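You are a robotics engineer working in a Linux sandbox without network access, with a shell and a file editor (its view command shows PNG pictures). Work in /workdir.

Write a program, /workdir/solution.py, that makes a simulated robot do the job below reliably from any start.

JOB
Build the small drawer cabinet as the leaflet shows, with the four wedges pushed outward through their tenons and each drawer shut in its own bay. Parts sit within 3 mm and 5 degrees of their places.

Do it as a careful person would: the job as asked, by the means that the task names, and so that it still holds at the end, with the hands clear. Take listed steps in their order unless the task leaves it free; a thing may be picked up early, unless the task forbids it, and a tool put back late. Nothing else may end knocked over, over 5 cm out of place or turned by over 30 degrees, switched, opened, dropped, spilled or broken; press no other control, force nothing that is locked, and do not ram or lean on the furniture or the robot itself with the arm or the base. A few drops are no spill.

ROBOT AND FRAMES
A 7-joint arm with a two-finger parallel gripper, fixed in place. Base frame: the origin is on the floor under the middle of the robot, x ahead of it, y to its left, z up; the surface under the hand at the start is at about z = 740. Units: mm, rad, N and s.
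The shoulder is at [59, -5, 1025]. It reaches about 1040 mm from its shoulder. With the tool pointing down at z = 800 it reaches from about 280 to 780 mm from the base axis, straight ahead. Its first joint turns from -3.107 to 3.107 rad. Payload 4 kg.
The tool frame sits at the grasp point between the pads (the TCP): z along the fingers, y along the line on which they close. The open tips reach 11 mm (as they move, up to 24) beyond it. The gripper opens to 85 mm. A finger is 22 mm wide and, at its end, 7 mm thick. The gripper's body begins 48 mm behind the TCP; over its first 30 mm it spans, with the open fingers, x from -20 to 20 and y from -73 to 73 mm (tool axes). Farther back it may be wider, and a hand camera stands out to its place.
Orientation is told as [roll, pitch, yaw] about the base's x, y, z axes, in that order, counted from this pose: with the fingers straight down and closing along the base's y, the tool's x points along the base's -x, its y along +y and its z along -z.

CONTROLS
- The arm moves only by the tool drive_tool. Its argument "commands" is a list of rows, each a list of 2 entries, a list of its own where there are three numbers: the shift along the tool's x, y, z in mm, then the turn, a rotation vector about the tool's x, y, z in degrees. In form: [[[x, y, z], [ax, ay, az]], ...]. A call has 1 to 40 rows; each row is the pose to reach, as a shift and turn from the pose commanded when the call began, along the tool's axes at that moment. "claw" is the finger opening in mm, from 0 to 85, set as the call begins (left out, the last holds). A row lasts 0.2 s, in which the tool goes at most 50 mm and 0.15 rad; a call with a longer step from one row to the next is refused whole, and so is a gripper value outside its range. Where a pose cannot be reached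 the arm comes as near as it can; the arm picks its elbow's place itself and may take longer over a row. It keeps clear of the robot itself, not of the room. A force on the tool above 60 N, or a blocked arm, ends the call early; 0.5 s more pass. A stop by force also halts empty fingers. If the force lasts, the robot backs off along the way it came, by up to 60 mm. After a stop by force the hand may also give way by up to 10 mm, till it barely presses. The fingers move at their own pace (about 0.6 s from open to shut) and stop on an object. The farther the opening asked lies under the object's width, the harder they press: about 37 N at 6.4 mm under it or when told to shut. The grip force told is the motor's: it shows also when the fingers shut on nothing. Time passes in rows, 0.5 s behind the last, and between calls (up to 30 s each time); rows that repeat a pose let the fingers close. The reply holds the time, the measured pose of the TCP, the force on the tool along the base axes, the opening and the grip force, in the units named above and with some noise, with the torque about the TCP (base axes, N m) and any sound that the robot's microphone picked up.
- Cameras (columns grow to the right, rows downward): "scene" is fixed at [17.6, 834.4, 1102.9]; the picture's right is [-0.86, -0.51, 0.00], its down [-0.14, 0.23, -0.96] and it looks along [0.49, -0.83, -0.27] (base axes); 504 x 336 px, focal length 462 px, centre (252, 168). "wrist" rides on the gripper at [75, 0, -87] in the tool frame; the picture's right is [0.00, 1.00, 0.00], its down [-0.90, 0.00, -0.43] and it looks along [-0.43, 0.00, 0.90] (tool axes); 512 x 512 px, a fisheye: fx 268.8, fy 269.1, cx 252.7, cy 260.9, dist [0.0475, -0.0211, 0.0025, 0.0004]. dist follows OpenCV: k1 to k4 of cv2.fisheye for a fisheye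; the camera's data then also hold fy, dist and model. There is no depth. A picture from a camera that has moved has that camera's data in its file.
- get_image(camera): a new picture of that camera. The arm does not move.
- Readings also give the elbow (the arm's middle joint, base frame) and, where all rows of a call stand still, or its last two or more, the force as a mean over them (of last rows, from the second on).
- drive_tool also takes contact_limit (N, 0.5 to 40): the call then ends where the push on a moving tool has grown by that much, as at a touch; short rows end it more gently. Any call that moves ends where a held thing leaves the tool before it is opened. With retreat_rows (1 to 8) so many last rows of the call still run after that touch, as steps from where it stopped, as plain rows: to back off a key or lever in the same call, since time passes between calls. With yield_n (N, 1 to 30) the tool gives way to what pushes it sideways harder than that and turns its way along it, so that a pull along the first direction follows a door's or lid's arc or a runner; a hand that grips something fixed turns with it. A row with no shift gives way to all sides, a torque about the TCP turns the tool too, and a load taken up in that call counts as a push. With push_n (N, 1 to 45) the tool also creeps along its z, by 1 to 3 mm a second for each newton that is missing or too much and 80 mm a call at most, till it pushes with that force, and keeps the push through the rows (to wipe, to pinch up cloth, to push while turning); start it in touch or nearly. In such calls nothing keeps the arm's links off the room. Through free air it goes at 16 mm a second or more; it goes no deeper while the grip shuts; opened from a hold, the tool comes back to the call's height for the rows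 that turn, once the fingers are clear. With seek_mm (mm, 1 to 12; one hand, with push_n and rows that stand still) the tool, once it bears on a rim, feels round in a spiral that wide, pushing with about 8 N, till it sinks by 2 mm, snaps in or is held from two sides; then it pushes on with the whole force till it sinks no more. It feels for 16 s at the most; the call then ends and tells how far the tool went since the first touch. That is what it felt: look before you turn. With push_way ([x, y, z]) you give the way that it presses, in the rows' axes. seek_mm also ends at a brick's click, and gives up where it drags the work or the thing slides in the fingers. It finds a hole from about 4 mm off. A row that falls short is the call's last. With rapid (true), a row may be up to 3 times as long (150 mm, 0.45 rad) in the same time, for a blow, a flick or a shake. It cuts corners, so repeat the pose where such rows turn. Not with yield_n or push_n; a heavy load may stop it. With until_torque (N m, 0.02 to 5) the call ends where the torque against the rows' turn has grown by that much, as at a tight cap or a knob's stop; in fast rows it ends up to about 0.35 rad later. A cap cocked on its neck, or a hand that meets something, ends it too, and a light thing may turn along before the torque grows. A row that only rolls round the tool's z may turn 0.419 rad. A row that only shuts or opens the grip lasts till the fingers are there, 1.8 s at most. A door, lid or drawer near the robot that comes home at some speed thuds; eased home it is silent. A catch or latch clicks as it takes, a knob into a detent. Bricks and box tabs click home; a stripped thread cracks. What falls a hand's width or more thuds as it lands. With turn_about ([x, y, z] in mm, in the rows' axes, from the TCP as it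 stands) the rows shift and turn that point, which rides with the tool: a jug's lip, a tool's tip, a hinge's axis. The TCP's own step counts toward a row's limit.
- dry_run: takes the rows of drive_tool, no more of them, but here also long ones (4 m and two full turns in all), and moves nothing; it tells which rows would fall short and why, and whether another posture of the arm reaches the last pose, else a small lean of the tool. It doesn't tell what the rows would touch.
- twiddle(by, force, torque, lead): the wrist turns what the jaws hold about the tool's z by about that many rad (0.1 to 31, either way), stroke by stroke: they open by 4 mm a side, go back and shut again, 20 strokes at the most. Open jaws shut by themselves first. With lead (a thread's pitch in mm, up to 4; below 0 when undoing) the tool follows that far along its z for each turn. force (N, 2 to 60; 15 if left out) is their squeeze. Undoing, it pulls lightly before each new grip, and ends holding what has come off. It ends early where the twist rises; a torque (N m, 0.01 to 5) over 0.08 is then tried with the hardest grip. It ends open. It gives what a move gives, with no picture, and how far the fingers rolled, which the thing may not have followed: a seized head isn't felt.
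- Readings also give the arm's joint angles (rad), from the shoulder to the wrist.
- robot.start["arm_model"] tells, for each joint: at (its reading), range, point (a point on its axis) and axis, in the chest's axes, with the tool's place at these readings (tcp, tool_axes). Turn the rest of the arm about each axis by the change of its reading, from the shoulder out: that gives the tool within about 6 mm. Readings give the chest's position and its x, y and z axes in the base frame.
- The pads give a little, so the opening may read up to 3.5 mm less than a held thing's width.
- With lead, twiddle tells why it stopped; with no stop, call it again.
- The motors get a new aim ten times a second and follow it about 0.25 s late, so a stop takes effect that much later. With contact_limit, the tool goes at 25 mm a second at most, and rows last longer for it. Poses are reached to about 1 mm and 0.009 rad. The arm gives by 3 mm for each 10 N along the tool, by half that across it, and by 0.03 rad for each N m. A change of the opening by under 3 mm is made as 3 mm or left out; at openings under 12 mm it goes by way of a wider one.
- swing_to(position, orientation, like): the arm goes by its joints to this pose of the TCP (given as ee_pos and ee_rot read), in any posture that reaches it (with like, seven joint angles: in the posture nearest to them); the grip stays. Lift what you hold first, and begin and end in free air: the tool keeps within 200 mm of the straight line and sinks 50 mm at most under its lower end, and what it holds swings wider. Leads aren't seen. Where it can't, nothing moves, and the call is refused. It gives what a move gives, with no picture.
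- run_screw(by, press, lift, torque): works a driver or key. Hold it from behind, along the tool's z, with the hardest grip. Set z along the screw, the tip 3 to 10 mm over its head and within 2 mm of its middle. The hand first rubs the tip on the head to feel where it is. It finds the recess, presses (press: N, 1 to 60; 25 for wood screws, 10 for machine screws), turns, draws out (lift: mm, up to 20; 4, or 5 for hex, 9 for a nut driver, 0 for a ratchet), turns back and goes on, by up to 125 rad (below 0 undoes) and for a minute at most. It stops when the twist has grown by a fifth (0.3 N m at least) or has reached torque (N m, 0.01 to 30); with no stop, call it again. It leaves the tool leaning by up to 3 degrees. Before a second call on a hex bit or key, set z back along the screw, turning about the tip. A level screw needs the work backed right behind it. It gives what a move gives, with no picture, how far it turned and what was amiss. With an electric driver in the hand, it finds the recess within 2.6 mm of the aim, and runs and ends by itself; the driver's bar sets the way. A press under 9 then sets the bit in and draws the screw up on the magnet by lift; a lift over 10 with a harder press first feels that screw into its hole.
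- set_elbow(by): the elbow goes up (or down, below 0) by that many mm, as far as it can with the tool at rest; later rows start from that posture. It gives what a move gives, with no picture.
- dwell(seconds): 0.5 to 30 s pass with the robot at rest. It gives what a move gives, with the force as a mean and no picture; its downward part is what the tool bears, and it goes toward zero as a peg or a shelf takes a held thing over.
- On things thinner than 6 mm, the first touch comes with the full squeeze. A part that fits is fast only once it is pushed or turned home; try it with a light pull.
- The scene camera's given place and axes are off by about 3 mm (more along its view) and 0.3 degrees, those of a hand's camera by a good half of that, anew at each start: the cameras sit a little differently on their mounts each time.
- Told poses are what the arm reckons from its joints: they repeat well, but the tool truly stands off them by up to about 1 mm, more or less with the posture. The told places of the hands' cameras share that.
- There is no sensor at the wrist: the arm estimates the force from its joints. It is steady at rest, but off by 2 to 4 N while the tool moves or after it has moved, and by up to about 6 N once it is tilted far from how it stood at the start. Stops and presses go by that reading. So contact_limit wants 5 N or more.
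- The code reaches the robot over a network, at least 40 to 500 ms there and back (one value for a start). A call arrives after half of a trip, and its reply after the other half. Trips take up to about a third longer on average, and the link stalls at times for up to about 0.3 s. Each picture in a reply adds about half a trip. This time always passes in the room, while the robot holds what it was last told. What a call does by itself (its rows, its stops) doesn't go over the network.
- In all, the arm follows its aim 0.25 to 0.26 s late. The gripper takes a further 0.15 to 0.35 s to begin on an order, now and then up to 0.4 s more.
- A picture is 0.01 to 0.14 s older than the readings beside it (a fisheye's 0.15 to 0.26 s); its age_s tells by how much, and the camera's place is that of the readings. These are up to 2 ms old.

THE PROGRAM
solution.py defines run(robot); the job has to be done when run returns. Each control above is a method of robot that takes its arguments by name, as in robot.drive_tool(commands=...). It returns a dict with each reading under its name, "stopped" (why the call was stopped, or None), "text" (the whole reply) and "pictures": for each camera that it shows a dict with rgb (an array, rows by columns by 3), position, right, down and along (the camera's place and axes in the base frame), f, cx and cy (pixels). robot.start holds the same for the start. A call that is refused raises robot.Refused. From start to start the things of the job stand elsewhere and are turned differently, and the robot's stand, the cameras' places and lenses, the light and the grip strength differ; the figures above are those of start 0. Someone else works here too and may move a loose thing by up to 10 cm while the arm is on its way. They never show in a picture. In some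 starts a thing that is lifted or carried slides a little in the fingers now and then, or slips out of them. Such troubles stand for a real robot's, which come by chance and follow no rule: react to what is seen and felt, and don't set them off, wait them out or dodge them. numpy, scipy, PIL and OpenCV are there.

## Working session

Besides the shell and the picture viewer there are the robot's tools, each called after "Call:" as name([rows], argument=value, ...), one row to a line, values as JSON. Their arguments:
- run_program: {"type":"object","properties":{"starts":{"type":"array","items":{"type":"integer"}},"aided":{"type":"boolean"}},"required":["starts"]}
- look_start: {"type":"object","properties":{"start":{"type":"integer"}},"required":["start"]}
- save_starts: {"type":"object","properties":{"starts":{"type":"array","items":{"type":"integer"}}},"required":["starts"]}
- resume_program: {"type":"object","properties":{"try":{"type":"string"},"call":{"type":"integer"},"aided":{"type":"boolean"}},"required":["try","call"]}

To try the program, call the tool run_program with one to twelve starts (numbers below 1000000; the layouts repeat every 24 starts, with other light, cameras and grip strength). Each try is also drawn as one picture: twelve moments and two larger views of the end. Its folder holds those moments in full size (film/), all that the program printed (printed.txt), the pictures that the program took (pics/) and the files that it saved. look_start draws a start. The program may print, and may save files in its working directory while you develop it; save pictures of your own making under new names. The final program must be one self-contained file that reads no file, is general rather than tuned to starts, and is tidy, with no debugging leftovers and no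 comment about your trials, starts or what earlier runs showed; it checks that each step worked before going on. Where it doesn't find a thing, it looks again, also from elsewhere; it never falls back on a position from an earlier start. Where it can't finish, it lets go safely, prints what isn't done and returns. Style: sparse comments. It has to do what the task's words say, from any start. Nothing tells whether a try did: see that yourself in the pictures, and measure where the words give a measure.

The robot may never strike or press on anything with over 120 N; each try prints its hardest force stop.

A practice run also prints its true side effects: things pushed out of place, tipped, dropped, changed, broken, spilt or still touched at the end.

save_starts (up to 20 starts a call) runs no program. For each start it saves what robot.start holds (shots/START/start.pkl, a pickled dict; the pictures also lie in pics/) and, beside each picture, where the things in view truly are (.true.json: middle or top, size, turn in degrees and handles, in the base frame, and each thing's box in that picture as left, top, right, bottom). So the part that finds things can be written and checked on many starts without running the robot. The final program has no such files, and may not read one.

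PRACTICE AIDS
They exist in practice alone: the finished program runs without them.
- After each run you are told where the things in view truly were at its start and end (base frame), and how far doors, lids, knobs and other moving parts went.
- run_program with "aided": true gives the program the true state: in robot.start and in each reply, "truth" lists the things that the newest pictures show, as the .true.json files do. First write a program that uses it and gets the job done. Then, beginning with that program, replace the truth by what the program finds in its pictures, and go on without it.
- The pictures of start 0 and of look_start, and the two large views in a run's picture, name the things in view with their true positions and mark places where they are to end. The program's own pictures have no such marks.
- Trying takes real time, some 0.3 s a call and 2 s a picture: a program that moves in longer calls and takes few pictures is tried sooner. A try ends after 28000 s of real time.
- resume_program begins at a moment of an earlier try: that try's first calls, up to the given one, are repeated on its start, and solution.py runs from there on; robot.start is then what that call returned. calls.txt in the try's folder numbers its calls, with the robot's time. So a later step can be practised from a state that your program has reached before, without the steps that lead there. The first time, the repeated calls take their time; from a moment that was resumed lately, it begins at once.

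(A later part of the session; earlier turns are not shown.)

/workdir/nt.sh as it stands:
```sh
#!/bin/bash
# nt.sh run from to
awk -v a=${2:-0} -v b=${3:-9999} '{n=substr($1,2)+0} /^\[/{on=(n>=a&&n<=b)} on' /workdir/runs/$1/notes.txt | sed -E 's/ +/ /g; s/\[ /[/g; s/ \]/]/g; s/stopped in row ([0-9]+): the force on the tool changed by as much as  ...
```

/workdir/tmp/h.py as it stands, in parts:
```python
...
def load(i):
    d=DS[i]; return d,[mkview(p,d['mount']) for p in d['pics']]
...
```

View /workdir/tmp/a.png

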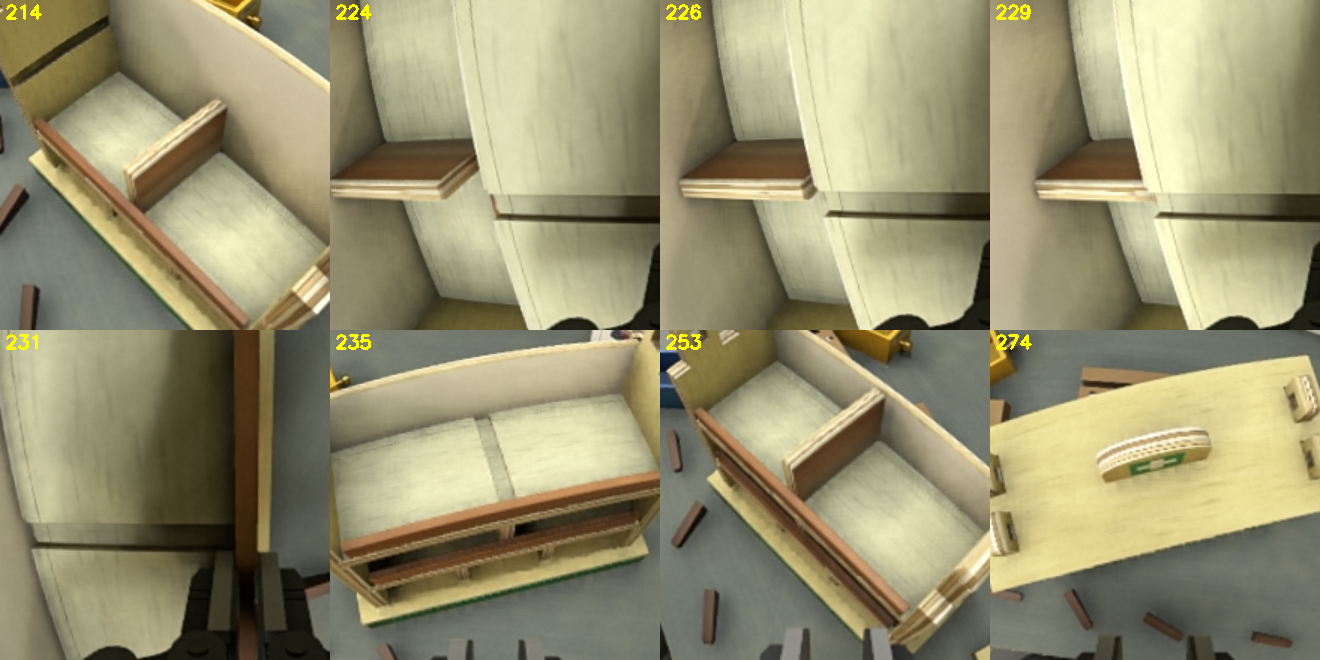

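```bash
cd /workdir && W=200 ./nt.sh 040_start142 345 475 | grep -E "==|pushed|seated|ready|overlook|stop|MISS|TROUB|held|room|gripped|cabinet" | cut -c1-170
```

```text
[345 748] ready wedge [-0.42 -0.51 -0.01 0.12 -0 0.24] F [2.2 -1.3 1.2]
[347 751] held wedge 0.52 0.51 22 [-0.38 0.04 0 0 0.01 -0.01] [-0.38 0.05 0 0 0.01 -0.01] nominal 
[347 751] cabinet 0.57 0.56 272 [0.59 -0.53 -0.1 -0.1] [0.61 -0.49 -0.14] 
[347 751] pushed True F [-1.9 -1 0.3] missing [0.91 -0.66 0.24] lean [-0 -0.01 0.] 
[349 753] held wedge 0.55 0.54 31 [-0.07 0.09 -0 0 0 -0.02] [-0.09 0.11 -0 0 0 -0.02] nominal 
[349 753] cabinet 0.53 0.53 265 [0.57 -0.45 -0.06 -0.03] [0.6 -0.62 0.06] 
[349 753] pushed True F [-0.9 0.1 2.3] missing [-0.33 0.04 0.21] lean [-0.01 -0.01 -0.] 
[353 762] overlook 0.65 970 [0.11 -0.58 0.07] 
[353 762] seated wedge 0.79 0.92 40 [0.29 1.69 -0.46 -0.11 -0.01 -0.14] [0.45 2.34 -0.42 -0.15 -0.03 -0.24] 
[356 772] overlook 0.61 882 [-0.62 0.08 0.08] 
[356 772] seated wedge 0.75 0.86 40 [0.32 1.58 -0.39 -0.08 -0 -0.12] [0.39 2.29 -0.46 -0.09 -0.03 -0.21] 
[363 796] gripped wedge gap 10.0 off [-0.14 -0.05 0.19 -0.09 0.12 -0.03] F [-1.4 0.2 -0.4]
[367 807] held wedge 0.47 0.46 36 [-0.3 0.4 0 0 0.01 -0.01] [-0.3 0.52 0 0 0.01 -0.01] nominal 
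[373 820] == wedge [614.09 39.63 766.5 -1.29 0.] 24 0
[378 830] gripped wedge gap 10.0 off [-0.49 -0.44 -0.1 0 0.23 -0.1] F [-1 0 0.7]
[379 832] room 2.0713630985923963
[382 852] held wedge 0.57 0.57 48 [-0.02 0.31 0 0 0 0.03] [-0.02 0.41 0 0 0 0.03] nominal 
[382 852] cabinet 0.7 0.7 259 [0.65 0.45 -0.03 -0.13] [0.69 0.43 -0.16] 
[389 862] held wedge 0.57 0.57 48 [-0 -0.51 -0 0 0.01 0.04] [0 -0.59 -0 -0 0.01 0.04] nominal 
[389 862] cabinet 0.63 0.64 221 [0.53 0.36 0.03 -0.03] [0.58 0.4 -0.] 
[390 864] ready wedge [-0.6 0.27 0.06 0.12 -0 0.26] F [-1.4 0.2 1.4]
[392 867] held wedge 0.52 0.59 30 [0.19 -0.45 0 -0 -0 0.02] [0.3 -8.51 0 0 -0.01 0.02] nominal 
[392 867] cabinet 0.52 0.53 269 [-1.44 0.57 0.02 -0.03] [-1.5 0.66 0.03] 
[392 867] pushed True F [-1.1 -1.3 2.3] missing [-9.5 -0.33 0.09] lean [0.01 0.01 0.] 
[392 867] MISS True -0.2691075085249949
[396 877] overlook 0.28 1115 [-10.52 8.03 -2.34] 
[396 877] room -6.600586339530225
[396 877] TROUBLE the wedge lies too crooked in the fingers ['build', 'put_in']
[398 910] held wedge 0.32 0.35 41 [0.02 -0.12 -0 0 0 0.04] [0.03 -0.99 -0 0 0 0.04] nominal 
[404 922] overlook 0.59 1086 [0.83 -0.53 0.02] 
[406 928] == wedge [611.36 19.01 766.5 0.78 0.] 24 0
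[410 937] gripped wedge gap 10.0 off [0.26 -0.04 0.2 0 -0.11 0.1] F [-0.7 -0.3 0.6]
[411 939] room 1.7523983437813246
[413 945] held wedge 0.56 0.56 48 [-0.03 -0.39 0 0 0.01 0.04] [-0.03 -0.48 0 -0 0.01 0.04] nominal 
[413 945] cabinet 0.74 0.74 257 [-0.69 0.54 0.02 -0.07] [-0.71 0.54 -0.08] 
[420 955] held wedge 0.57 0.59 48 [0.01 -0.47 -0 0 0 0.04] [0.01 -0.57 -0 0 0 0.04] nominal 
[420 955] cabinet 0.66 0.66 221 [-0.5 0.35 -0.07 0.03] [-0.51 0.43 0.08] 
[421 957] ready wedge [0.22 0.36 -0.2 -0.17 0 0.08] F [-0.4 0.6 0.3]
[423 960] held wedge 0.5 0.53 30 [0.23 -0.33 0 0 -0.01 0.01] [0.32 -8.29 0 0 -0.01 0.01] nominal 
[423 960] cabinet 0.58 0.57 273 [-0.73 0.23 -0.02 0.02] [-0.76 0.31 0.07] 
[423 960] pushed True F [0.5 -1.1 1.7] missing [0.76 -0.38 0.49] lean [0.05 0.09 0.] 
[425 962] held wedge 0.67 0.64 32 [0.03 -0.37 0 0 0 0.04] [0.03 -0.45 -0 -0 0 0.04] nominal 
[425 962] cabinet 0.57 0.56 269 [-0.94 0.2 -0.03 -0.04] [-0.99 0.05 -0.12] 
[425 962] pushed True F [0.8 -3 2.1] missing [0.05 0.13 0.27] lean [-0 0.08 0.02] 
[429 973] overlook 0.67 1006 [-0.47 0.6 -0.06] 
[429 973] seated wedge 0.77 0.83 46 [-0.08 1.21 -0.24 -0.16 -0.01 0.17] [-0.24 1.84 -0.36 -0.23 0.04 0.3] 
[431 978] == blue drawer [269.79 299.03 771.22 -2.95 -0.42] 74 0
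[435 992] gripped blue drawer gap 58.3 off [-0.36 0.09 -0.14 0.06 -0.24 0.13] F [-2.1 -0.4 0.1]
[436 994] room 8.591121203028504
[439 1013] held blue drawer 0.79 0.78 205 [-0.1 1.64 -0.54 0.67 -0.01 0.06] [-0.08 2.12 -0.46 1.04 -0.02 0.06] nominal 
[439 1013] cabinet 0.63 0.65 111 [-0.28 -0.64 -0.47 -0.06] [-3.25 -3.83 0.42] 
[441 1015] held blue drawer 0.77 0.77 205 [-0.08 1.88 -0.41 1.01 -0.02 0.05] [-0.08 2.23 -0.46 1.14 -0.02 0.06] nominal 
[441 1015] cabinet 0.65 0.65 138 [-0.35 -0.52 -0.37 -0.07] [-0.42 -0.61 -0.16] 
[442 1017] ready blue drawer [-0.32 -0.08 0.26 -0.1 -0.09 0.1] F [0.3 -1.3 0.3]
[444 1020] held blue drawer 0.7 0.71 205 [-0.08 1.68 -0.53 0.76 -0.01 0.04] [-0.07 2.18 -0.48 1.11 -0.02 0.05] nominal 
[444 1020] cabinet 0.6 0.67 165 [-0.78 0.65 -0.35 0.02] [-2.29 0.85 -1.39] 
[444 1020] pushed True F [-2.3 -5.2 2.2] missing [-0.31 3.16 0.21] lean [-0.02 0.07 0.05] 
[444 1020] MISS True -0.4261169192724646
[449 1037] overlook 0.6 1141 [0.14 2.19 -0.91] 
[449 1037] room 8.140132956966177
[452 1051] held blue drawer 0.79 0.78 205 [-0.07 1.62 -0.65 0.73 -0.04 0.06] [-0.06 1.95 -0.68 0.88 -0.05 0.07] nominal 
[452 1051] cabinet 0.56 0.6 108 [-0.41 -0.22 -0.36 -0.04] [-3.42 -3.59 0.64] 
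[454 1053] held blue drawer 0.77 0.77 205 [-0.06 1.9 -0.49 1.09 -0.04 0.05] [-0.06 2.22 -0.53 1.24 -0.03 0.05] nominal 
[454 1053] cabinet 0.6 0.63 142 [-0.16 -0.58 -0.35 -0.09] [-2.36 -2.81 -0.05] 
[455 1055] ready blue drawer [-0.53 0.17 0.4 0.15 0.06 -0.02] F [-0.9 1.5 2.1]
[457 1058] held blue drawer 0.71 0.71 205 [-0.07 1.62 -0.63 0.77 -0.02 0.05] [-0.05 1.96 -0.66 0.92 -0.03 0.06] nominal 
[457 1058] cabinet 0.58 0.62 172 [-0.49 0.31 -0.4 0.01] [-1.57 0.99 -1.54] 
[457 1058] pushed True F [-3.6 -3.2 1.7] missing [-0.06 3.4 -0.18] lean [0.07 -0.08 -0.03] 
[457 1058] MISS True -0.02455598994582899
[462 1090] overlook 0.61 1106 [-0.01 2.35 -0.87] 
[462 1090] room 8.059752084554503
[464 1099] held blue drawer 0.78 0.78 205 [-0.07 1.68 -0.66 0.89 -0.03 0.04] [-0.06 1.95 -0.7 1 -0.03 0.05] nominal 
[464 1099] cabinet 0.67 0.66 108 [0.09 -0.41 -0.4 -0.03] [0.03 -0.65 0.02] 
[466 1101] held blue drawer 0.78 0.78 205 [-0.05 1.88 -0.52 1.17 -0.04 0.04] [-0.05 2.18 -0.56 1.32 -0.03 0.04] nominal 
[466 1101] cabinet 0.62 0.62 139 [0.03 -0.16 -0.37 -0.02] [0.01 -0.21 -0.04] 
[467 1103] ready blue drawer [-0.34 -0.45 0.15 -0.17 0.09 0.05] F [-0.1 1.6 2.4]
[469 1106] held blue drawer 0.78 0.79 205 [-0.07 1.61 -0.71 0.82 -0.01 0.03] [-0.05 1.94 -0.75 0.95 -0.01 0.04] nominal 
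[469 1106] cabinet 0.7 0.7 171 [-0.23 -0.58 -0.46 -0.05] [-1.62 -1.84 -0.01] 
[469 1106] pushed True F [1.4 1 1.2] missing [-0.14 -0.36 0.57] lean [-0.12 0.01 -0.05] 
[471 1109] held blue drawer 0.71 0.75 132 [-0.09 1.45 -0.71 0.38 -0.03 0.03] [-0.08 2.1 -0.34 1.51 -0.01 0.03] nominal 
[471 1109] cabinet 0.63 0.63 184 [-0.04 -0.54 -0.44 -0.09] [-0.05 -0.61 -0.23] 
[471 1109] pushed True F [0.4 -0.8 0.4] missing [0.41 0.05 -0.14] lean [-0.18 0.03 -0.07] 
```

```bash
cd /workdir && for r in 040_start116 040_start128 040_start142 040_start145 040_start38 040_start43 040_start45 038_start39 038_start40 038_start41 038_start42 038_start44 038_start46 038_start47; do echo $r $(sed -E 's/ +/ /g; s/\[ /[/g' runs/$r/notes.txt | awk '/== bottom divider/{on=1; printf "| tilt %s ", $NF=="" ? "" : $(NF-2)} /== lower shelf/{on=0} on&&/ pushed /{match($0,/missing \[[^]]*\]/); printf "%s %s ", $4, substr($0,RSTART+8,RLENGTH-8)} on&&/REDO/{printf "REDO "}'); done; W=200 ./nt.sh 040_start145 100 130 | grep -E "==|pushed|seated|ready|overlook|stop|MISS|TROUB|held|room|gripped|cabinet|follow" | cut -c1-170
```

```text
040_start116 | tilt 0.48] False [-1.04 -0.76 -8.05] REDO True [0.17 -0.97 -1.61] | tilt 0.47] True [-0.13 -0.78 -0.61]
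040_start128 | tilt 0.47] False [0.78 -0.3 -7.96] REDO True [0.54 -0.39 -0.38] | tilt 0.47] True [0.33 -1.03 -0.29]
040_start142 | tilt 0.47] False [0.07 0.75 -6.25] REDO REDO True [-0.05 -0.91 -1.49] | tilt 0.47] True [0.03 0.96 -0.73]
040_start145 | tilt 0.47] False [-0.95 -0.14 -8.87] REDO True [-0.03 -0.45 -1.72] | tilt 0.47] True [-0.22 0.58 -0.54]
040_start38 | tilt 0.47] False [-0.02 0.59 -7.02] REDO True [0.18 -0.27 -1.15] | tilt 0.47] True [-0.47 0.7 -0.92]
040_start43 | tilt 0.47] False [0.94 0.23 -9.09] False [0.13 -0.01 -8.75] REDO True [0.49 -1.16 -1.02] | tilt 0.47] False [0.23 0.65 -6.96] REDO False [-0.27 0.94 -8.35] REDO True [0.4 -0.17 -1.08]
040_start45 | tilt 0.47] False [0.39 0.58 -7.14] REDO True [0.1 -0.29 -1.7 ] | tilt 0.47] True [0.48 -2.43 -3.29] REDO REDO True [0.5 -0.52 -0.86]
038_start39 | tilt 0.47] True [-0.17 -0.56 -0.21] | tilt 0.47] True [-0.33 0.97 -1.13]
038_start40 | tilt 0.47] True [0.2 -0.01 -1.1 ] | tilt 0.47] True [0.94 0.67 -0.41]
038_start41 | tilt 0.47] True [0.12 -0.71 -0.19] | tilt 0.47] True [0.34 -1.27 0.15]
038_start42 | tilt 0.47] True [-0.08 -0.19 -0.22] | tilt 0.47] True [-0.43 -0.71 -1.36]
038_start44 | tilt 0.47] True [0.33 -0.56 -3.01] REDO False [-0.03 0.18 -7.93] REDO False [0.02 -0.28 -10.27] True [0.25 -1.29 -2.31] | tilt 0.47] True [0.79 0.69 -0.23]
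038_start46 | tilt 0.47] True [-0.11 -0.26 -0.7 ] | tilt 0.47] True [0.19 -0.29 -0.64]
038_start47 | tilt 0.47] True [0.5 -0.53 -0.09] | tilt 0.47] True [0.17 2.49 -2.14]
[100 240] held back 0.62 0.53 82 [0.26 -0.19 -0 -0.07 0 0.06] [-0 -0.19 -0 -0.07 0 0.06] nominal 
[100 240] cabinet 0.72 0.72 466 [-0.88 -0.16 -0.14 0.03] [-0.92 -0.15 0.04] 
[100 240] pushed True F [0.8 -1.2 -0.8] missing [-0.03 -0.31 -0.21] lean [-0.01 -0.32 0.05] 
[102 248] held back 0.58 0.36 36 [0.37 0.11 -0 -0.01 -0 -0.03] [-0 0.1 -0 -0.01 -0 0.] nominal 
[102 248] cabinet 0.49 0.68 187 [-0.51 0.18 0.01 0.01] [-0.72 0.58 0.34] 
[102 248] pushed True F [-0.1 -1.1 6.] missing [-0.21 -0.63 -2.37] lean [0.53 -0.07 0.11] 
[106 257] overlook 0.67 874 [-1.41 0.25 -0.03] 
[106 257] seated back 0.52 0.59 128 [-0.02 0.38 0.06 0.01 0.02 -0.02] [0.63 -0.75 3.51 -1.25 0.02 -0.02] 
[109 263] follow divider 0.66 56 [-1.05 0.08 -0.05 -0.04 -0.07 0.04] 
[109 263] follow wedge 0.84 72 [-1.42 0.1 0 0 0 1.01] 
[109 263] == bottom divider [462.36 318.1 794.75 -2.35 0.47] 22 180
[112 268] follow divider 0.67 56 [0.12 -0.25 -0.04 0.01 0.01 0.07] 
[112 268] follow yellow drawer 0.85 218 [-0.49 -0.21 0 0 0 0.11] 
[112 268] follow wedge 0.81 72 [-0.24 -0.29 0 0 0 -0.13] 
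[114 273] gripped divider gap 8.7 off [-0.51 0.12 0.2 -0.08 0.19 0.02] F [-0.2 0.7 0.5]
[115 275] room 4.629490119410519
[117 286] held divider 0.23 0.23 50 [0.08 0.14 0 -0 0 -0.01] [0.08 0.76 0 -0 0 -0.01] nominal 
[117 286] cabinet 0.65 0.65 317 [0.72 0.06 -0.34 -0.07] [0.74 0.07 -0.09] 
[119 289] held divider 0.3 0.32 50 [0.27 0.73 -0 -0 0 0.01] [0.29 0.87 -0 -0 0 0.01] nominal 
[119 289] cabinet 0.64 0.65 282 [0.98 0.04 -0.38 -0.12] [1.04 0.07 -0.13] 
[120 290] ready bottom divider [0.5 0.12 -0.17 -0.14 0.08 -0.06] F [0.6 -1.7 1.3]
[121 293] stop touch row 7 off 8.9 0.2 [0.8 -1.8 1.] [-0.29 0.67 -0.33 2.03 -0.8 0.21 1.62]
[122 293] held divider 0.55 0.55 50 [0.52 0.7 -0 0 0.01 0.05] [0.52 0.78 -0 0 0.01 0.05] nominal 
[122 293] cabinet 0.59 0.59 254 [1.07 0.12 -0.44 -0.02] [1.12 0.13 -0.01] 
[122 293] pushed False F [0.8 -1.8 1.] missing [-0.95 -0.14 -8.87] lean [0.13 -0.04 0.04] 
[126 299] overlook 0.64 798 [0.86 -0.25 0.04] 
[126 299] follow wedge 0.84 68 [-0.36 0.19 0 0 0 0.39] 
[126 299] follow wedge 0.56 62 [0.19 0.34 0 0 0 0.61] 
[126 299] follow wedge 0.82 84 [-0.9 -0.06 0 0 0 0.31] 
[126 299] seated bottom divider 0.68 0.73 108 [0.33 1.28 -0.34 -0.23 0.08 -0.17] [0.24 0.62 -0.86 -1.78 0.23 -0.26] 
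[128 306] overlook 0.68 569 [-0.39 0.23 -0.08] 
[128 306] follow wedge 0.83 68 [0.82 -0.07 0 0 0 -0.47] 
[128 306] follow wedge 0.79 72 [-0.67 0.61 0 0 0 0.21] 
[128 306] seated bottom divider 0.76 0.78 108 [0.45 0.88 -0.57 -0.2 0.14 -0.26] [0.27 0.74 -1.29 -0.55 0.03 -0.32] 
[130 311] follow divider 0.38 56 [-0.02 -0.15 0 0 0 0.22] 
```

```bash
cd /workdir && W=200 ./nt.sh 040_start43 381 420 | grep -v "follow" | cut -c1-200; ./r - <<'E'
import pickle,numpy as np
np.set_printoptions(precision=2,suppress=True,linewidth=170)
L=pickle.load(open('runs/040_start43/log.pkl','rb'))
for i in range(398,420):
    n,kw,d=L[i]
    if n!='get_image': print(i+1,n,len(kw.get('commands',[])),np.array(d.get('joint angles',[])),np.round(d.get('ee_pos',[])),kw.get('like',''),d.get('refused',''))
print(np.array(L[0][2]['arm_model']['range']).T)
E
```

```text
[381 895] TROUBLE something has been moved ['build', 'choose', 'fetch', 'carry', 'take']
[382 900] elbow 131 0 [1.71 1.09 1.24 1.97 -0.84 0.6 -0.64] [1 0.7 0.04 1.94 0.98 0.68 -2.29] [0.06 0.27 -0.41 -0 -0.03 -0.13]
[384 904] find yellow drawer [(0.83, 0.76, 0.88)]
[384 904] moved yellow drawer [7.48 27.56 0 0 0 0.17]
[385 907] elbow 25 0 [0.55 0.7 -0.65 1.84 0.58 0.8 -1.11] [0.96 0.59 -0.03 1.85 0.02 0.69 -0.61] [-0.55 0.04 0.12 -0 0.09 0.04]
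[387 908] inspect yellow drawer 0.79 0.35 
[389 913] overlook 0.57 1041 [0.13 -0.01 0.02] 
[390 918] elbow 47 0 [-0.72 0.6 -1.1 2.04 -0.01 0.32 0.91] [0.01 0.34 -0.04 2.07 -1.1 0.65 1.92] [0.22 0.09 0.25 -0.11 -0.05 -0.07]
[392 920] inspect wedge 0.78 0.33 
[392 920] fetch wedge [260.86 -158.41 0 0 0 -72.47] [285 -170 0 0 0 90.] [445.81 273.42 768.54 -0.48 0.58] 10
[396 937] gripped wedge gap 10.0 off [0.13 0.21 0.36 0.15 0.12 -0.06] F [2.3 1.5 0.6]
[398 941] elbow 33 7 [1.46 0.81 0.71 1.97 0.19 0.4 -1.58] [1.23 0.73 0.37 1.96 0.71 0.51 -2.05] [0.15 0.39 -0.33 0.04 -0.28 -0.06]
[400 950] held wedge 0.71 0.71 44 [-0.07 -0.05 0 0 0.01 0.02] [-0.07 -0.16 -0 -0 0.01 0.02] nominal 
[405 961] elbow 89 3 [0.69 1.15 1.06 1.43 1.96 -1.74 -0.24] [0.3 0.92 0.23 1.41 2.48 -1.3 -0.57] [0.26 -0.4 -0.19 0.1 0.29 -0.22]
[407 964] inspect wedge 0.74 0.31 
[407 964] == wedge [488.99 225.23 766.5 2.37 0.] 24 0
[411 982] gripped wedge gap 10.0 off [-0.19 0.12 0.2 -0.11 -0.17 -0.08] F [1.1 1.8 0.9]
[412 984] room 1.7788071488314277
[412 984] no route [602.59 266.58 987.5 180 0.17 -35.3] [0.79 0.74 0.47 1.72 2.7 -0.79 -0.89]
[414 1002] REFUSED it found no way there; nothing moved
[416 1004] REFUSED it found no way there; nothing moved
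[418 1009] REFUSED it found no way there; nothing moved
[418 1009] TROUBLE the arm finds no way ['build', 'put_in', 'go']
[418 1009] no route [616.13 152.27 811.3 -180 0.17 -165.05] [1 0.16 0.65 1.25 3.05 -1.77 -1.15]
[420 1022] REFUSED it found no way there; nothing moved
399 drive_tool 26 [ 0.7   1.15  1.08  1.44  1.95 -1.75 -0.25] [494. 219. 813.]  
401 drive_tool 5 [ 0.69  1.18  1.06  1.44  1.94 -1.73 -0.23] [494. 219. 793.]  
402 drive_tool 8 [ 0.68  1.21  1.03  1.44  1.92 -1.7  -0.22] [494. 219. 769.]  
403 drive_tool 1 [ 0.68  1.21  1.03  1.44  1.92 -1.69 -0.22] [494. 219. 768.]  
404 drive_tool 7 [ 0.69  1.15  1.06  1.43  1.96 -1.74 -0.24] [494. 219. 808.]  
405 set_elbow 0 [ 0.3   0.92  0.23  1.41  2.48 -1.3  -0.57] [494. 219. 808.]  
406 drive_tool 10 [-0.01  0.79  0.24  1.96  2.   -0.99 -0.44] [476. 126. 795.]  
408 drive_tool 12 [ 0.78  0.73  0.48  1.7   2.7  -0.82 -0.87] [489. 226. 807.]  
410 drive_tool 10 [ 0.76  0.8   0.43  1.73  2.67 -0.71 -0.86] [488. 226. 766.]  
411 drive_tool 1 [ 0.76  0.8   0.43  1.73  2.67 -0.71 -0.86] [488. 226. 766.]  
412 drive_tool 8 [ 0.79  0.74  0.47  1.72  2.7  -0.79 -0.89] [488. 226. 802.]  
413 drive_tool 17 [ 0.86  0.35  0.64  1.01  2.93 -1.84 -1.09] [ 449.  206. 1190.]  
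414 swing_to 0 [] [] [0.456825238173479, 0.35, 0.0, 1.4, 0.0, 1.4, -1.0728425878949372] it found no way there; nothing moved
415 drive_tool 6 [ 0.69  0.6   0.62  0.6   2.77 -2.   -1.1 ] [ 520.  243. 1189.]  
416 swing_to 0 [] [] [0.456825238173479, 0.35, 0.0, 1.4, 0.0, 1.4, -1.0728425878949372] it found no way there; nothing moved
417 drive_tool 8 [ 1.    0.16  0.65  1.25  3.05 -1.77 -1.15] [ 387.  172. 1190.]  
418 swing_to 0 [] [] [0.456825238173479, 0.35, 0.0, 1.4, 0.0, 1.4, -1.0728425878949372] it found no way there; nothing moved
419 drive_tool 7 [ 0.87  0.36  0.66  1.01  2.92 -1.84 -1.08] [ 450.  206. 1190.]  
420 swing_to 0 [] [] [0.2674153911310064, 0.35, 0.0, 1.4, 0.0, 1.4, 3.1350536308859445] it found no way there; nothing moved
[[-3.05 -2.2  -3.05  0.03 -3.05 -2.04 -3.05]
 [ 3.05  2.2   3.05  2.53  3.05  2.04  3.05]]
```

```bash
cd /workdir && cp -r src tmp/src_040 && wc -l src/* && cat src/g_job*
```

```text
   404 src/a_geom.py
   213 src/b_see.py
   367 src/c_find.py
   328 src/d_arm.py
   418 src/e_plan.py
   467 src/f_hand.py
   453 src/g_job.py
  2650 total


# ---------------------------------------------------------------- the job

# how far a part that was let go may lie from its seat: along and about its own axes
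LEEWAY = {'divider': ((2, 6, 7), (7, 1.5, 1.5)), 'back': ((1.5, 1.5, 12), (1, 1, 0.5)),
          'top': ((1.5, 1.5, 10), (4, 3, 0.5))}

Fitted = namedtuple('Fitted', 'thing grip turn')


class Builder(Worker):
    def __init__(self, robot):
        super().__init__(robot)
        self.done, self.fitted, self.seat, self.plan = 0, {}, SEATS[0], None
        self.site, self.view, self.sight, self.agrees, self.hitched, self.askew = None, None, 0.0, True, False, []

    def seat_for(self, thing):
        return [seat for seat in (*SEATS, self.seat) if seat.kind == thing.kind][-1]

    def fetch(self, thing, site):
        """Lays a thing where it is in no one's way and can be taken to its seat, or a step nearer to that."""
        spot = self.layout.spot(thing, self.seat_for(thing), site)
        if not spot:
            way_out = not thing.racked and self.layout.way_out(thing)
            if not way_out:
                raise Trouble(f'there is no way to move the {thing.kind} on')
            self.drag(thing, *way_out)
            return self.inspect(thing)
        T, grip = spot
        note('fetch', thing.kind, pose(inv(self.layout.room) @ thing.T), pose(inv(self.layout.room) @ T), tool_state(thing.T @ grip.T), grip.width)  # dbg
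        self.carry(thing, grip, T)

    def clear_away(self, things, site):
        for thing in things:
            self.inspect(thing)
            self.fetch(thing, site)

    def place_plinth(self):
        layout, plinth = self.layout, self.layout.cabinet
        self.update()
        self.inspect(plinth)
        if not layout.fallen(plinth) and layout.site_price(plinth.T) + layout.hindrance(plinth.T) < 14:
            return
        _, site, grip = layout.site()
        if grip is None:
            raise Trouble('there is no good place for the plinth')
        note('site', pose(inv(layout.room) @ site))  # dbg
        crowd = [thing for thing in layout.trapped(site) if layout.can_pick(thing, layout.solids(thing))]
        if crowd:
            self.clear_away(crowd, site)
            self.inspect(plinth)
        self.carry(plinth, grip, site)
        self.inspect(plinth)
        if layout.fallen(plinth):
            raise Trouble('the plinth does not lie flat')

    def lay_out(self):
        """Fetches the loose parts that the cabinet would hem in later."""
        layout, site = self.layout, self.layout.cabinet.T
        self.update()
        for thing in [t for t in layout.things if not t.racked and t is not layout.cabinet]:
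            seat = self.seat_for(thing)
            if seat is not self.seat and not layout.can_pick(thing, layout.later(thing, site, seat)):
                if layout.spot(thing, seat, site):
                    self.clear_away([thing], site)

    def choose(self, seat):
        """The thing for a seat, looked at from near by, with the grip and the turn to put it in with."""
        layout, site = self.layout, self.layout.cabinet.T
        loose = [t for t in layout.things if not t.racked and t is not layout.cabinet]
        crowd = layout.crowd(layout.way_in(site, seat), 6, layout.cabinet) + [t for t in loose if layout.fallen(t)]
        queue = [t for t in crowd if t.kind == seat.kind] or layout.queue(seat.kind, site)
        thing = min(queue, key=lambda t: (layout.cheapest(t.T, site, seat, layout.solids(t)) == np.inf,
                                          not layout.can_pick(t, layout.solids(t))))
        self.clear_away([t for t in dict.fromkeys(crowd) if t is not thing], site)
        for _ in range(6):
            self.inspect(thing)
            plans = layout.plans(thing.T, site, seat, layout.solids(thing))
            if plans:
                return Fitted(thing, *plans[0][1:])
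            T = thing.T if thing.racked else None
            if not thing.racked and layout.cheapest(None, site, seat, layout.solids(thing)) < np.inf:
                self.fetch(thing, site)
                continue
            blockers = [t for t in loose if t is not thing
                        and layout.cheapest(T, site, seat, layout.solids(thing, t)) < np.inf]
            if not blockers and layout.cheapest(T, site, seat, layout.solids(thing, *loose)) < np.inf:
                blockers = sorted((t for t in loose if t is not thing),
                                  key=lambda t: np.linalg.norm(t.centre - (site @ seat.T if T is None else T)[:3, 3]))
            if blockers:
                self.clear_away(blockers[:1], site)
            else:
                self.fetch(thing, site)
        raise Trouble(f'the {seat.name} is out of reach')

    def see_cabinet(self, view):
        """Measures the cabinet in a close picture. Tells whether it is about where it was."""
        cabinet = self.layout.cabinet
        cover = self.layout.cover(cabinet)
        fit = Fit([view], cabinet.shape, cabinet.T, spread(0.9, 0.9, 0.3, 0, 0, 0.25), cover, (0, 0, 0), False)
        wide = Fit([view], cabinet.shape, cabinet.T, spread(13, 13, 0.3, 0, 0, 4), cover, (0, 0, 0))
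        note('cabinet', round(fit.score, 2), round(wide.score, 2), fit.count, pose(inv(cabinet.T) @ fit.T)[[0, 1, 2, 5]], pose(inv(cabinet.T) @ wide.T)[[0, 1, 5]], versus(cabinet, fit.T))  # dbg
        if fit.count < 60:
            return True
        near = np.less(apart(cabinet.T, wide.T), (3.5, 1.2)).all()
        if near and wide.count > 200 and wide.score > max(0.55, fit.score + 0.1):
            fit, cabinet.T = wide, level(wide.T, cabinet.T)
        if fit.score < max(0.3, 0.7 * wide.score):
            return False
        self.site = fit.T
        return True

    def overlook(self, thing, earlier=(), side=(0, -0.6, 0.8)):
        """Measures the cabinet from the front and above, looking at one of its parts."""
        cabinet = self.layout.cabinet
        view = self.watch(thing, 250, earlier, side=cabinet.T[:3, :3] @ side)
        cover = self.layout.cover(cabinet)
        fit = Fit([view], cabinet.shape, cabinet.T, spread(10, 10, 0, 0, 0, 3), cover, (0, 0, 0))
        note('overlook', round(fit.score, 2), fit.count, pose(inv(cabinet.T) @ fit.T)[[0, 1, 5]], versus(cabinet, fit.T))  # dbg
        if fit.score < (0.31 if np.less(apart(cabinet.T, fit.T), (2.5, 0.8)).all() else 0.4):
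            starts = [cabinet.T @ frame((x, y, 0), yaw) for x, y, yaw in grid(*[span(-100, 100, 40)] * 2, (-14, 0, 14))]
            fit = max((Fit([view], cabinet.shape, T, spread(22, 22, 0, 0, 0, 8), cover, (0, 0, 0)) for T in starts),
                      key=lambda fit: fit.score * (fit.count > 100))
            if fit.score < 0.4:
                raise Trouble('the cabinet is not where it was')
        cabinet.T = self.site = fit.T
        self.review(view, thing, self.held, cabinet)
        self.askew = self.leaning_sides(view) if self.done <= TOP.index and TOP.index not in self.fitted else []
        return view

    def leaning_sides(self, view):
        """The seats and poses of the sides that lean in their mortises."""
        cabinet, built, found = self.layout.cabinet, SEATS[:self.done], []
        for seat in built[:2]:
            rest = Thing('plinth', cabinet.T, assembly(other for other in built if other is not seat))
            cover, limits = self.layout.cover(cabinet) + rest.boxes(), spread(1, 1, 0.5, 0.1, 1.2, 0.2)
            fits = [Fit([view], SHAPES[seat.kind], cabinet.T @ nudged(seat.T, spread(ry=lean)), limits, cover, (0, 0, 0))
                    for lean in (0, -3.5, 3.5)]
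            fit = max(fits, key=lambda fit: fit.score)
            if fit.score > 0.48 and fit.count > 100 and lean_of(fit.T) > 1.8:
                note('LEANS', seat.name, fit.score, lean_of(fit.T))  # dbg
                found.append((seat, fit.T))
        return found

    def straighten(self):
        """Sets the sides upright that lean."""
        arm, layout = self.arm, self.layout
        for seat, T in self.askew:
            side = Thing(seat.kind, layout.cabinet.T @ seat.T)
            for _, grip in sorted(layout.picks(side, layout.solids()), key=lambda pick: pick[0])[:1]:
                leaning, upright = T @ grip.T, side.T @ grip.T
                self.go(shifted(leaning, 45 * Z), [leaning, upright], grip.opening)
                if arm.drive(line(arm.aim, leaning, 5) + [leaning], contact_limit=12.0):
                    arm.claw(0)
                    arm.move(upright, 3)
                    arm.claw(grip.opening)
                arm.move(shifted(arm.aim, 45 * Z), 15)
        if self.askew:
            self.overlook(layout.cabinet)
        if self.askew:
            raise Trouble('a side does not stand upright')

    def measure(self):
        """Looks at the held part and the cabinet."""
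        self.check_grip()
        self.view = self.arm.look()
        self.sight = self.see_held(self.view)
        self.agrees = self.see_cabinet(self.view)

    def tool_for(self, T):
        """The tool's pose with the held part at a pose in the plinth's frame."""
        return self.site @ T @ frame(yaw=self.plan.turn) @ inv(self.hold)

    def slope(self):
        """By how many mm the held part's right end is higher than its middle."""
        return 105 * (inv(self.site) @ self.arm.tool @ self.hold @ frame(yaw=self.plan.turn))[2, 0]

    def square_wedge(self, seat):
        """Lays the held wedge on the top and grips it afresh, so that it lies flat."""
        arm = self.arm
        low = self.tool_for(shifted(seat.T, seat.ready))
        arm.move(shifted(low, 12 * Z), 12)
        arm.drive(line(arm.aim, low, 3) + [low], contact_limit=7.0)
        self.check_grip()
        T = arm.tool @ self.hold
        arm.claw(release_opening(self.grip))
        T = level(T, self.site @ seat.T)
        arm.drive([T @ self.grip.T] * 2)
        arm.claw(0)
        self.hold = self.gripped = pinched(self.grip, arm.tool, T)

    def push(self, seat, poses, step, limit):
        """Takes the held part through poses in the plinth's frame. Returns how far it stays short of the last."""
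        arm = self.arm
        lean = (arm.tool - arm.aim)[:3, :3] @ self.hold[:3, 3]
        stops = [arm.aim] + [shifted(self.tool_for(T), -lean) for T in poses]
        rows = [T for A, B in zip(stops, stops[1:]) for T in line(A, B, step)]
        through = arm.drive(rows + rows[-1:], contact_limit=limit)
        self.measure()
        missing = (poses[-1] - inv(self.site) @ self.held.T)[:3, 3]
        note('pushed', through, 'F', arm.force, 'missing', missing, 'lean', lean, versus(self.held))  # dbg
        return missing @ seat.way

    def enter(self, seat, offset, trust):
        """One go at the seat, from where the part waits. Tells whether it went in."""
        arm, poses = self.arm, [shifted(T, offset) for T in entry_poses(seat)]
        self.measure()
        if not (self.agrees or trust):
            return False
        if seat.kind == 'wedge':
            self.square_wedge(seat)
        arm.move(self.tool_for(poses[0]), 14)
        self.measure()
        if self.has_slid(self.view):
            note('SLID')  # dbg
            self.droop = 15.0
            raise Trouble(f'the {seat.name} has slid in the fingers')
        if not (self.agrees or trust):
            return False
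        arm.move(self.tool_for(poses[0]), 8)
        note('ready', seat.name, pose(inv(self.tool_for(poses[0])) @ arm.tool), 'F', arm.force)  # dbg
        sight, trust = self.sight, trust or seat.way[2]
        if poses[1:]:
            short = self.push(seat, poses[1:], 2.0, 9.0)
            if seat.kind == 'back' and self.sight < 0.6 * sight:
                self.droop = 15.0
                raise Trouble('the back has turned in the fingers')
            if short > 3 or not (self.agrees or trust) or seat is TOP and abs(self.slope()) > 2.8:
                return False
        short = self.push(seat, [shifted(seat.T, seat.free + 1.2 * seat.way)], 4.5 if poses[1:] else 2.0, 12.0)
        self.hitched = seat.kind == 'divider' and short > 3
        if self.hitched and short > 11:
            self.droop = short + 8
            raise Trouble(f'the {seat.name} hangs too low in the fingers')
        return short < (9 if seat.kind in EDGE_ON else 3) and (self.agrees or trust)

    def back_out(self, seat):
        """Draws the hand back along the way in, to where the part waits. A top that slopes would jam on the tenons."""
        arm, axes = self.arm, self.site[:3, :3]
        if seat is TOP and abs(self.slope()) > 2.8:
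            T = arm.tool @ self.hold
            arm.move(level(T, shifted(T, Z * abs(self.slope()))) @ inv(self.hold), 2)
        offset = (inv(self.site) @ arm.tool @ self.hold - seat.T)[:3, 3]
        depth = (offset - seat.ready) @ seat.way
        if depth > 0.5:
            arm.move(shifted(arm.aim, -axes @ seat.way * depth), 6)
        if np.linalg.norm(offset - seat.wait) > 6:
            arm.move(shifted(arm.aim, axes @ (seat.wait - seat.ready)), 14)

    def put_in(self, seat, bias=0 * Z):
        """Tries the held part in its seat, a little to each side where it doesn't go in at once."""
        cabinet, across, trust = self.layout.cabinet, np.cross(seat.way, Y if seat.kind == 'wedge' else X), False
        for a, b in [(0, 0), (0, 0), (0, 0), (1, 1), (-1, -1), (1, -1), (-1, 1)][:3 if seat.kind in EDGE_ON else 7]:
            self.site = cabinet.T
            then = [self.tool_for(T) for T in (entry_poses(seat)[0], shifted(seat.T, seat.free + seat.way))]
            hand = np.vstack([moved_balls(T, gripper_balls(self.grip.width)) for T in then])
            note('room', self.layout.solids(self.held).clearance(hand))  # dbg
            if self.layout.solids(self.held).clearance(hand) < -3:
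                raise Trouble(f'the {seat.name} lies too crooked in the fingers')
            self.go(self.tool_for(shifted(seat.T, seat.wait)), then)
            try:
                if self.enter(seat, bias + 0.9 * (a * across + b * np.cross(across, seat.way)), trust):
                    return self.release(seat)
            except Trouble:
                if self.gripping():
                    self.back_out(seat)
                    self.arm.move(shifted(self.arm.aim, Z * self.droop), 12)
                raise
            note('MISS', self.agrees, self.slope())  # dbg
            if seat is TOP and abs(self.slope()) > 1.5:
                # a side gives way outward only, so the top is caught at the end that it lies away from
                bias = np.clip(bias + 1.1 * np.sign(self.slope()) * X, -3.3, 3.3)
            self.back_out(seat)
            if seat is TOP or not (self.agrees and seat.way[2]):
                before = cabinet.T
                self.overlook(cabinet)
                trust = not self.agrees and apart(before, cabinet.T, seat.T[:3, 3])[0] < 2.5
                if self.askew:
                    raise Trouble('a side leans')
        raise Trouble(f'the {seat.name} does not go in')

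    def release(self, seat):
        ways = {'shelf': (0, -14, 44), 'back': (0, 0, 72), **dict.fromkeys(DRAWERS, (0, -40, 30))}
        way = ways.get(seat.kind, Z * max(self.grip.away[2], 45))
        self.fitted[seat.index], self.held.racked = self.plan, False
        self.let_go(self.site[:3, :3] @ way)

    def shut(self, thing, seat):
        """Pushes a drawer or a shelf home with the fingertips."""
        layout, arm = self.layout, self.arm
        site = layout.cabinet.T
        out = min(0.0, (inv(site) @ thing.T)[1, 3] - seat.T[1, 3])
        for grip in layout.pushers(site, seat, layout.solids(thing)):
            start, end = (site @ seat.T @ shifted(grip.T, Y * y) for y in (out - 24, 0.8))
            if self.reach(start, [end], grip.width):
                note('shut', tool_state(grip.T), grip.width, out)  # dbg
                arm.drive(line(arm.aim, end, 4) + [end], contact_limit=14.0)
                arm.move(shifted(end, -35 * site[:3, 1]), 12)
                thing.T = site @ seat.T
                return
        raise Trouble(f'the {seat.name} cannot be pushed home')

    def is_seated(self, seat):
        """Looks whether a part sits in its place. One that two pictures show elsewhere gets that pose."""
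        (thing, _, turn), views, along = self.fitted[seat.index], [], np.abs(seat.way @ seat.T[:3, :3])
        side = (-0.55 if seat.T[0, 3] > 0 else 0.55, -0.4, 0.75) if seat.kind == 'divider' else (0, -0.6, 0.8)
        shifts, turns = LEEWAY.get(seat.kind, (1.5 + 9 * along, (1, 1, 1)))
        for _ in range(2):
            views.append(self.overlook(thing, views, side))
            site, cover = self.layout.cabinet.T, self.layout.cover(thing)
            home = site @ seat.T @ frame(yaw=turn)
            fit = Fit(views[-1:], thing.shape, home, spread(1, 1, 1, 0.7, 0.7, 0.7), cover, coarse=False)
            loose = Fit(views[-1:], thing.shape, shifted(home, -5 * site[:3, :3] @ seat.way),
                        spread(*shifts, *turns), cover)
            note('seated', seat.name, round(fit.score, 2), round(loose.score, 2), fit.count, pose(inv(home) @ fit.T), pose(inv(home) @ loose.T), versus(thing, home))  # dbg
            alike = fit.score > 0.33 and (loose.score < fit.score + 0.12 or np.less(apart(home, loose.T), 2.2).all())
            if alike and not self.hitched:
                thing.T = home
                return True
        if loose.score < 0.36:
            thing.lost = True
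            raise Trouble(f'the {seat.name} has left its place')
        thing.T = home if alike else loose.T
        return False

    def secure(self, seat):
        """Sees to it that a part which was put in sits in its place."""
        thing, grip, _ = self.plan = self.fitted[seat.index]
        for _ in range(4):
            out = apart(thing.T, self.layout.cabinet.T @ seat.T)[0]
            if out < 12 and self.is_seated(seat):
                return
            note('REDO' if out < 12 else 'open')  # dbg
            if seat.kind in PUSHED:
                self.shut(thing, seat)
            else:
                # a divider that stands on the rim of its groove leans the way that it has to go
                lean = (inv(self.layout.cabinet.T) @ thing.T)[1, 2] * (seat.kind == 'divider')
                self.take(thing, grip._replace(opening=release_opening(grip)), squared=True)
                del self.fitted[seat.index]
                self.back_out(seat)
                self.put_in(seat, np.clip(25 * lean, -1.2, 1.2) * Y)
        raise Trouble(f'the {seat.name} does not sit in its place')

    def build(self, seat):
        layout, self.seat = self.layout, seat
        if seat.index not in self.fitted:
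            self.straighten()
            self.lay_out()
            thing, grip, turn = self.plan = self.choose(seat)
            note('==', seat.name, tool_state(thing.T @ grip.T), grip.opening, turn)  # dbg
            self.take(thing, grip)
            self.lift()
            self.put_in(seat)
        self.secure(seat)
        layout.things.remove(self.plan.thing)
        self.done = len(self.fitted)
        layout.cabinet.shape = STAGES[self.done]

    def recheck(self, seat):
        """Looks again at a part that may have crept out since it was put in."""
        layout, (thing, _, turn) = self.layout, self.fitted[seat.index]
        thing.T = seat_pose(layout.cabinet.T, seat, turn, 0 * Z)
        layout.things.append(thing)
        layout.cabinet.shape = assembly(other for other in SEATS if other is not seat)
        self.insist(self.build, seat)

    def slots(self, thing):
        """The free places in the rack that a part fits in, and places on its way into the seat."""
        poses, seat = super().slots(thing), self.seat
        if self.plan and self.plan.thing is thing:
            poses += [seat_pose(self.layout.cabinet.T, seat, self.plan.turn, -seat.way * depth)
                      for depth in span(0, -seat.ready @ seat.way - 4, 7)[:1 if seat.way[2] else None]]
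        return poses

    def in_rack(self, thing, T):
        return lean_of(T) < 10 and any(apart(T, slot)[0] < 25 for slot in super().slots(thing))

    def put_back(self):
        """Gets the held part out of the hand, onto the table or into the rack."""
        thing, layout = self.held, self.layout
        thing.T = self.arm.tool @ self.hold
        spot = thing.kind in ('divider', 'wedge', *PUSHED) and layout.spot(thing, self.seat_for(thing), layout.cabinet.T, self.grip)
        if not (spot and self.set_down(spot[0])):
            self.set_down(thing.origin)
        thing.racked = self.in_rack(thing, thing.T)

    def recover(self):
        """After a step that failed: gets the hand empty, and finds out where things are."""
        if self.gripping():
            self.put_back()
        elif self.held:
            self.held.T, self.held.lost = self.arm.tool @ self.hold, True
            self.unwind()
            self.held = None
        thing = self.plan and self.plan.thing
        if thing and thing.lost:
            self.inspect(thing)
            self.fitted.pop(self.seat.index, None)
            if thing.racked and not self.in_rack(thing, thing.T):
                self.fitted[self.seat.index], thing.racked = self.plan, False
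        self.update()
        if self.layout.cabinet.shape is not SHAPES['plinth'] or not self.layout.fallen(self.layout.cabinet):
            self.overlook(self.layout.cabinet)

    def insist(self, step, *args):
        for attempt in range(8):
            try:
                if attempt and step != self.survey:
                    self.recover()
                return step(*args)
            except (Trouble, self.arm.robot.Refused) as trouble:
                note('TROUBLE', trouble, [l.split()[-1] for l in traceback.format_exc().splitlines() if l.startswith('  File')][1:])  # dbg
                reason = str(trouble)
        raise Failure(reason)

    def prepare(self):
        if resumed(self): return  # dbg
        self.calibrate()
        self.insist(self.survey)
        experiment(self)  # dbg
        self.insist(self.place_plinth)

    def work(self):
        self.prepare()
        while self.done < len(SEATS):
            if checkpoint(self): return  # dbg
            self.insist(self.build, SEATS[self.done])
        if checkpoint(self): return  # dbg
        for seat in SEATS:
            if seat.kind in ('wedge', *PUSHED):
                self.recheck(seat)

    def withdraw(self):
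        """Leaves nothing in the hand, and the hand clear of everything."""
        with contextlib.suppress(Trouble, self.arm.robot.Refused):
            if self.gripping():
                self.put_back()
        with contextlib.suppress(Trouble, self.arm.robot.Refused):
            if self.gripping():
                self.set_down(self.held.origin)
        self.unwind()


def run(robot):
    builder = Builder(robot)
    try:
        builder.work()
    except (Failure, Trouble, robot.Refused) as reason:
        note('FAILED', reason)  # dbg
        print(f'Stopped: {reason}. Not done:', ', '.join(seat.name for seat in SEATS[builder.done:]) or 'the last check')
    builder.withdraw()
```

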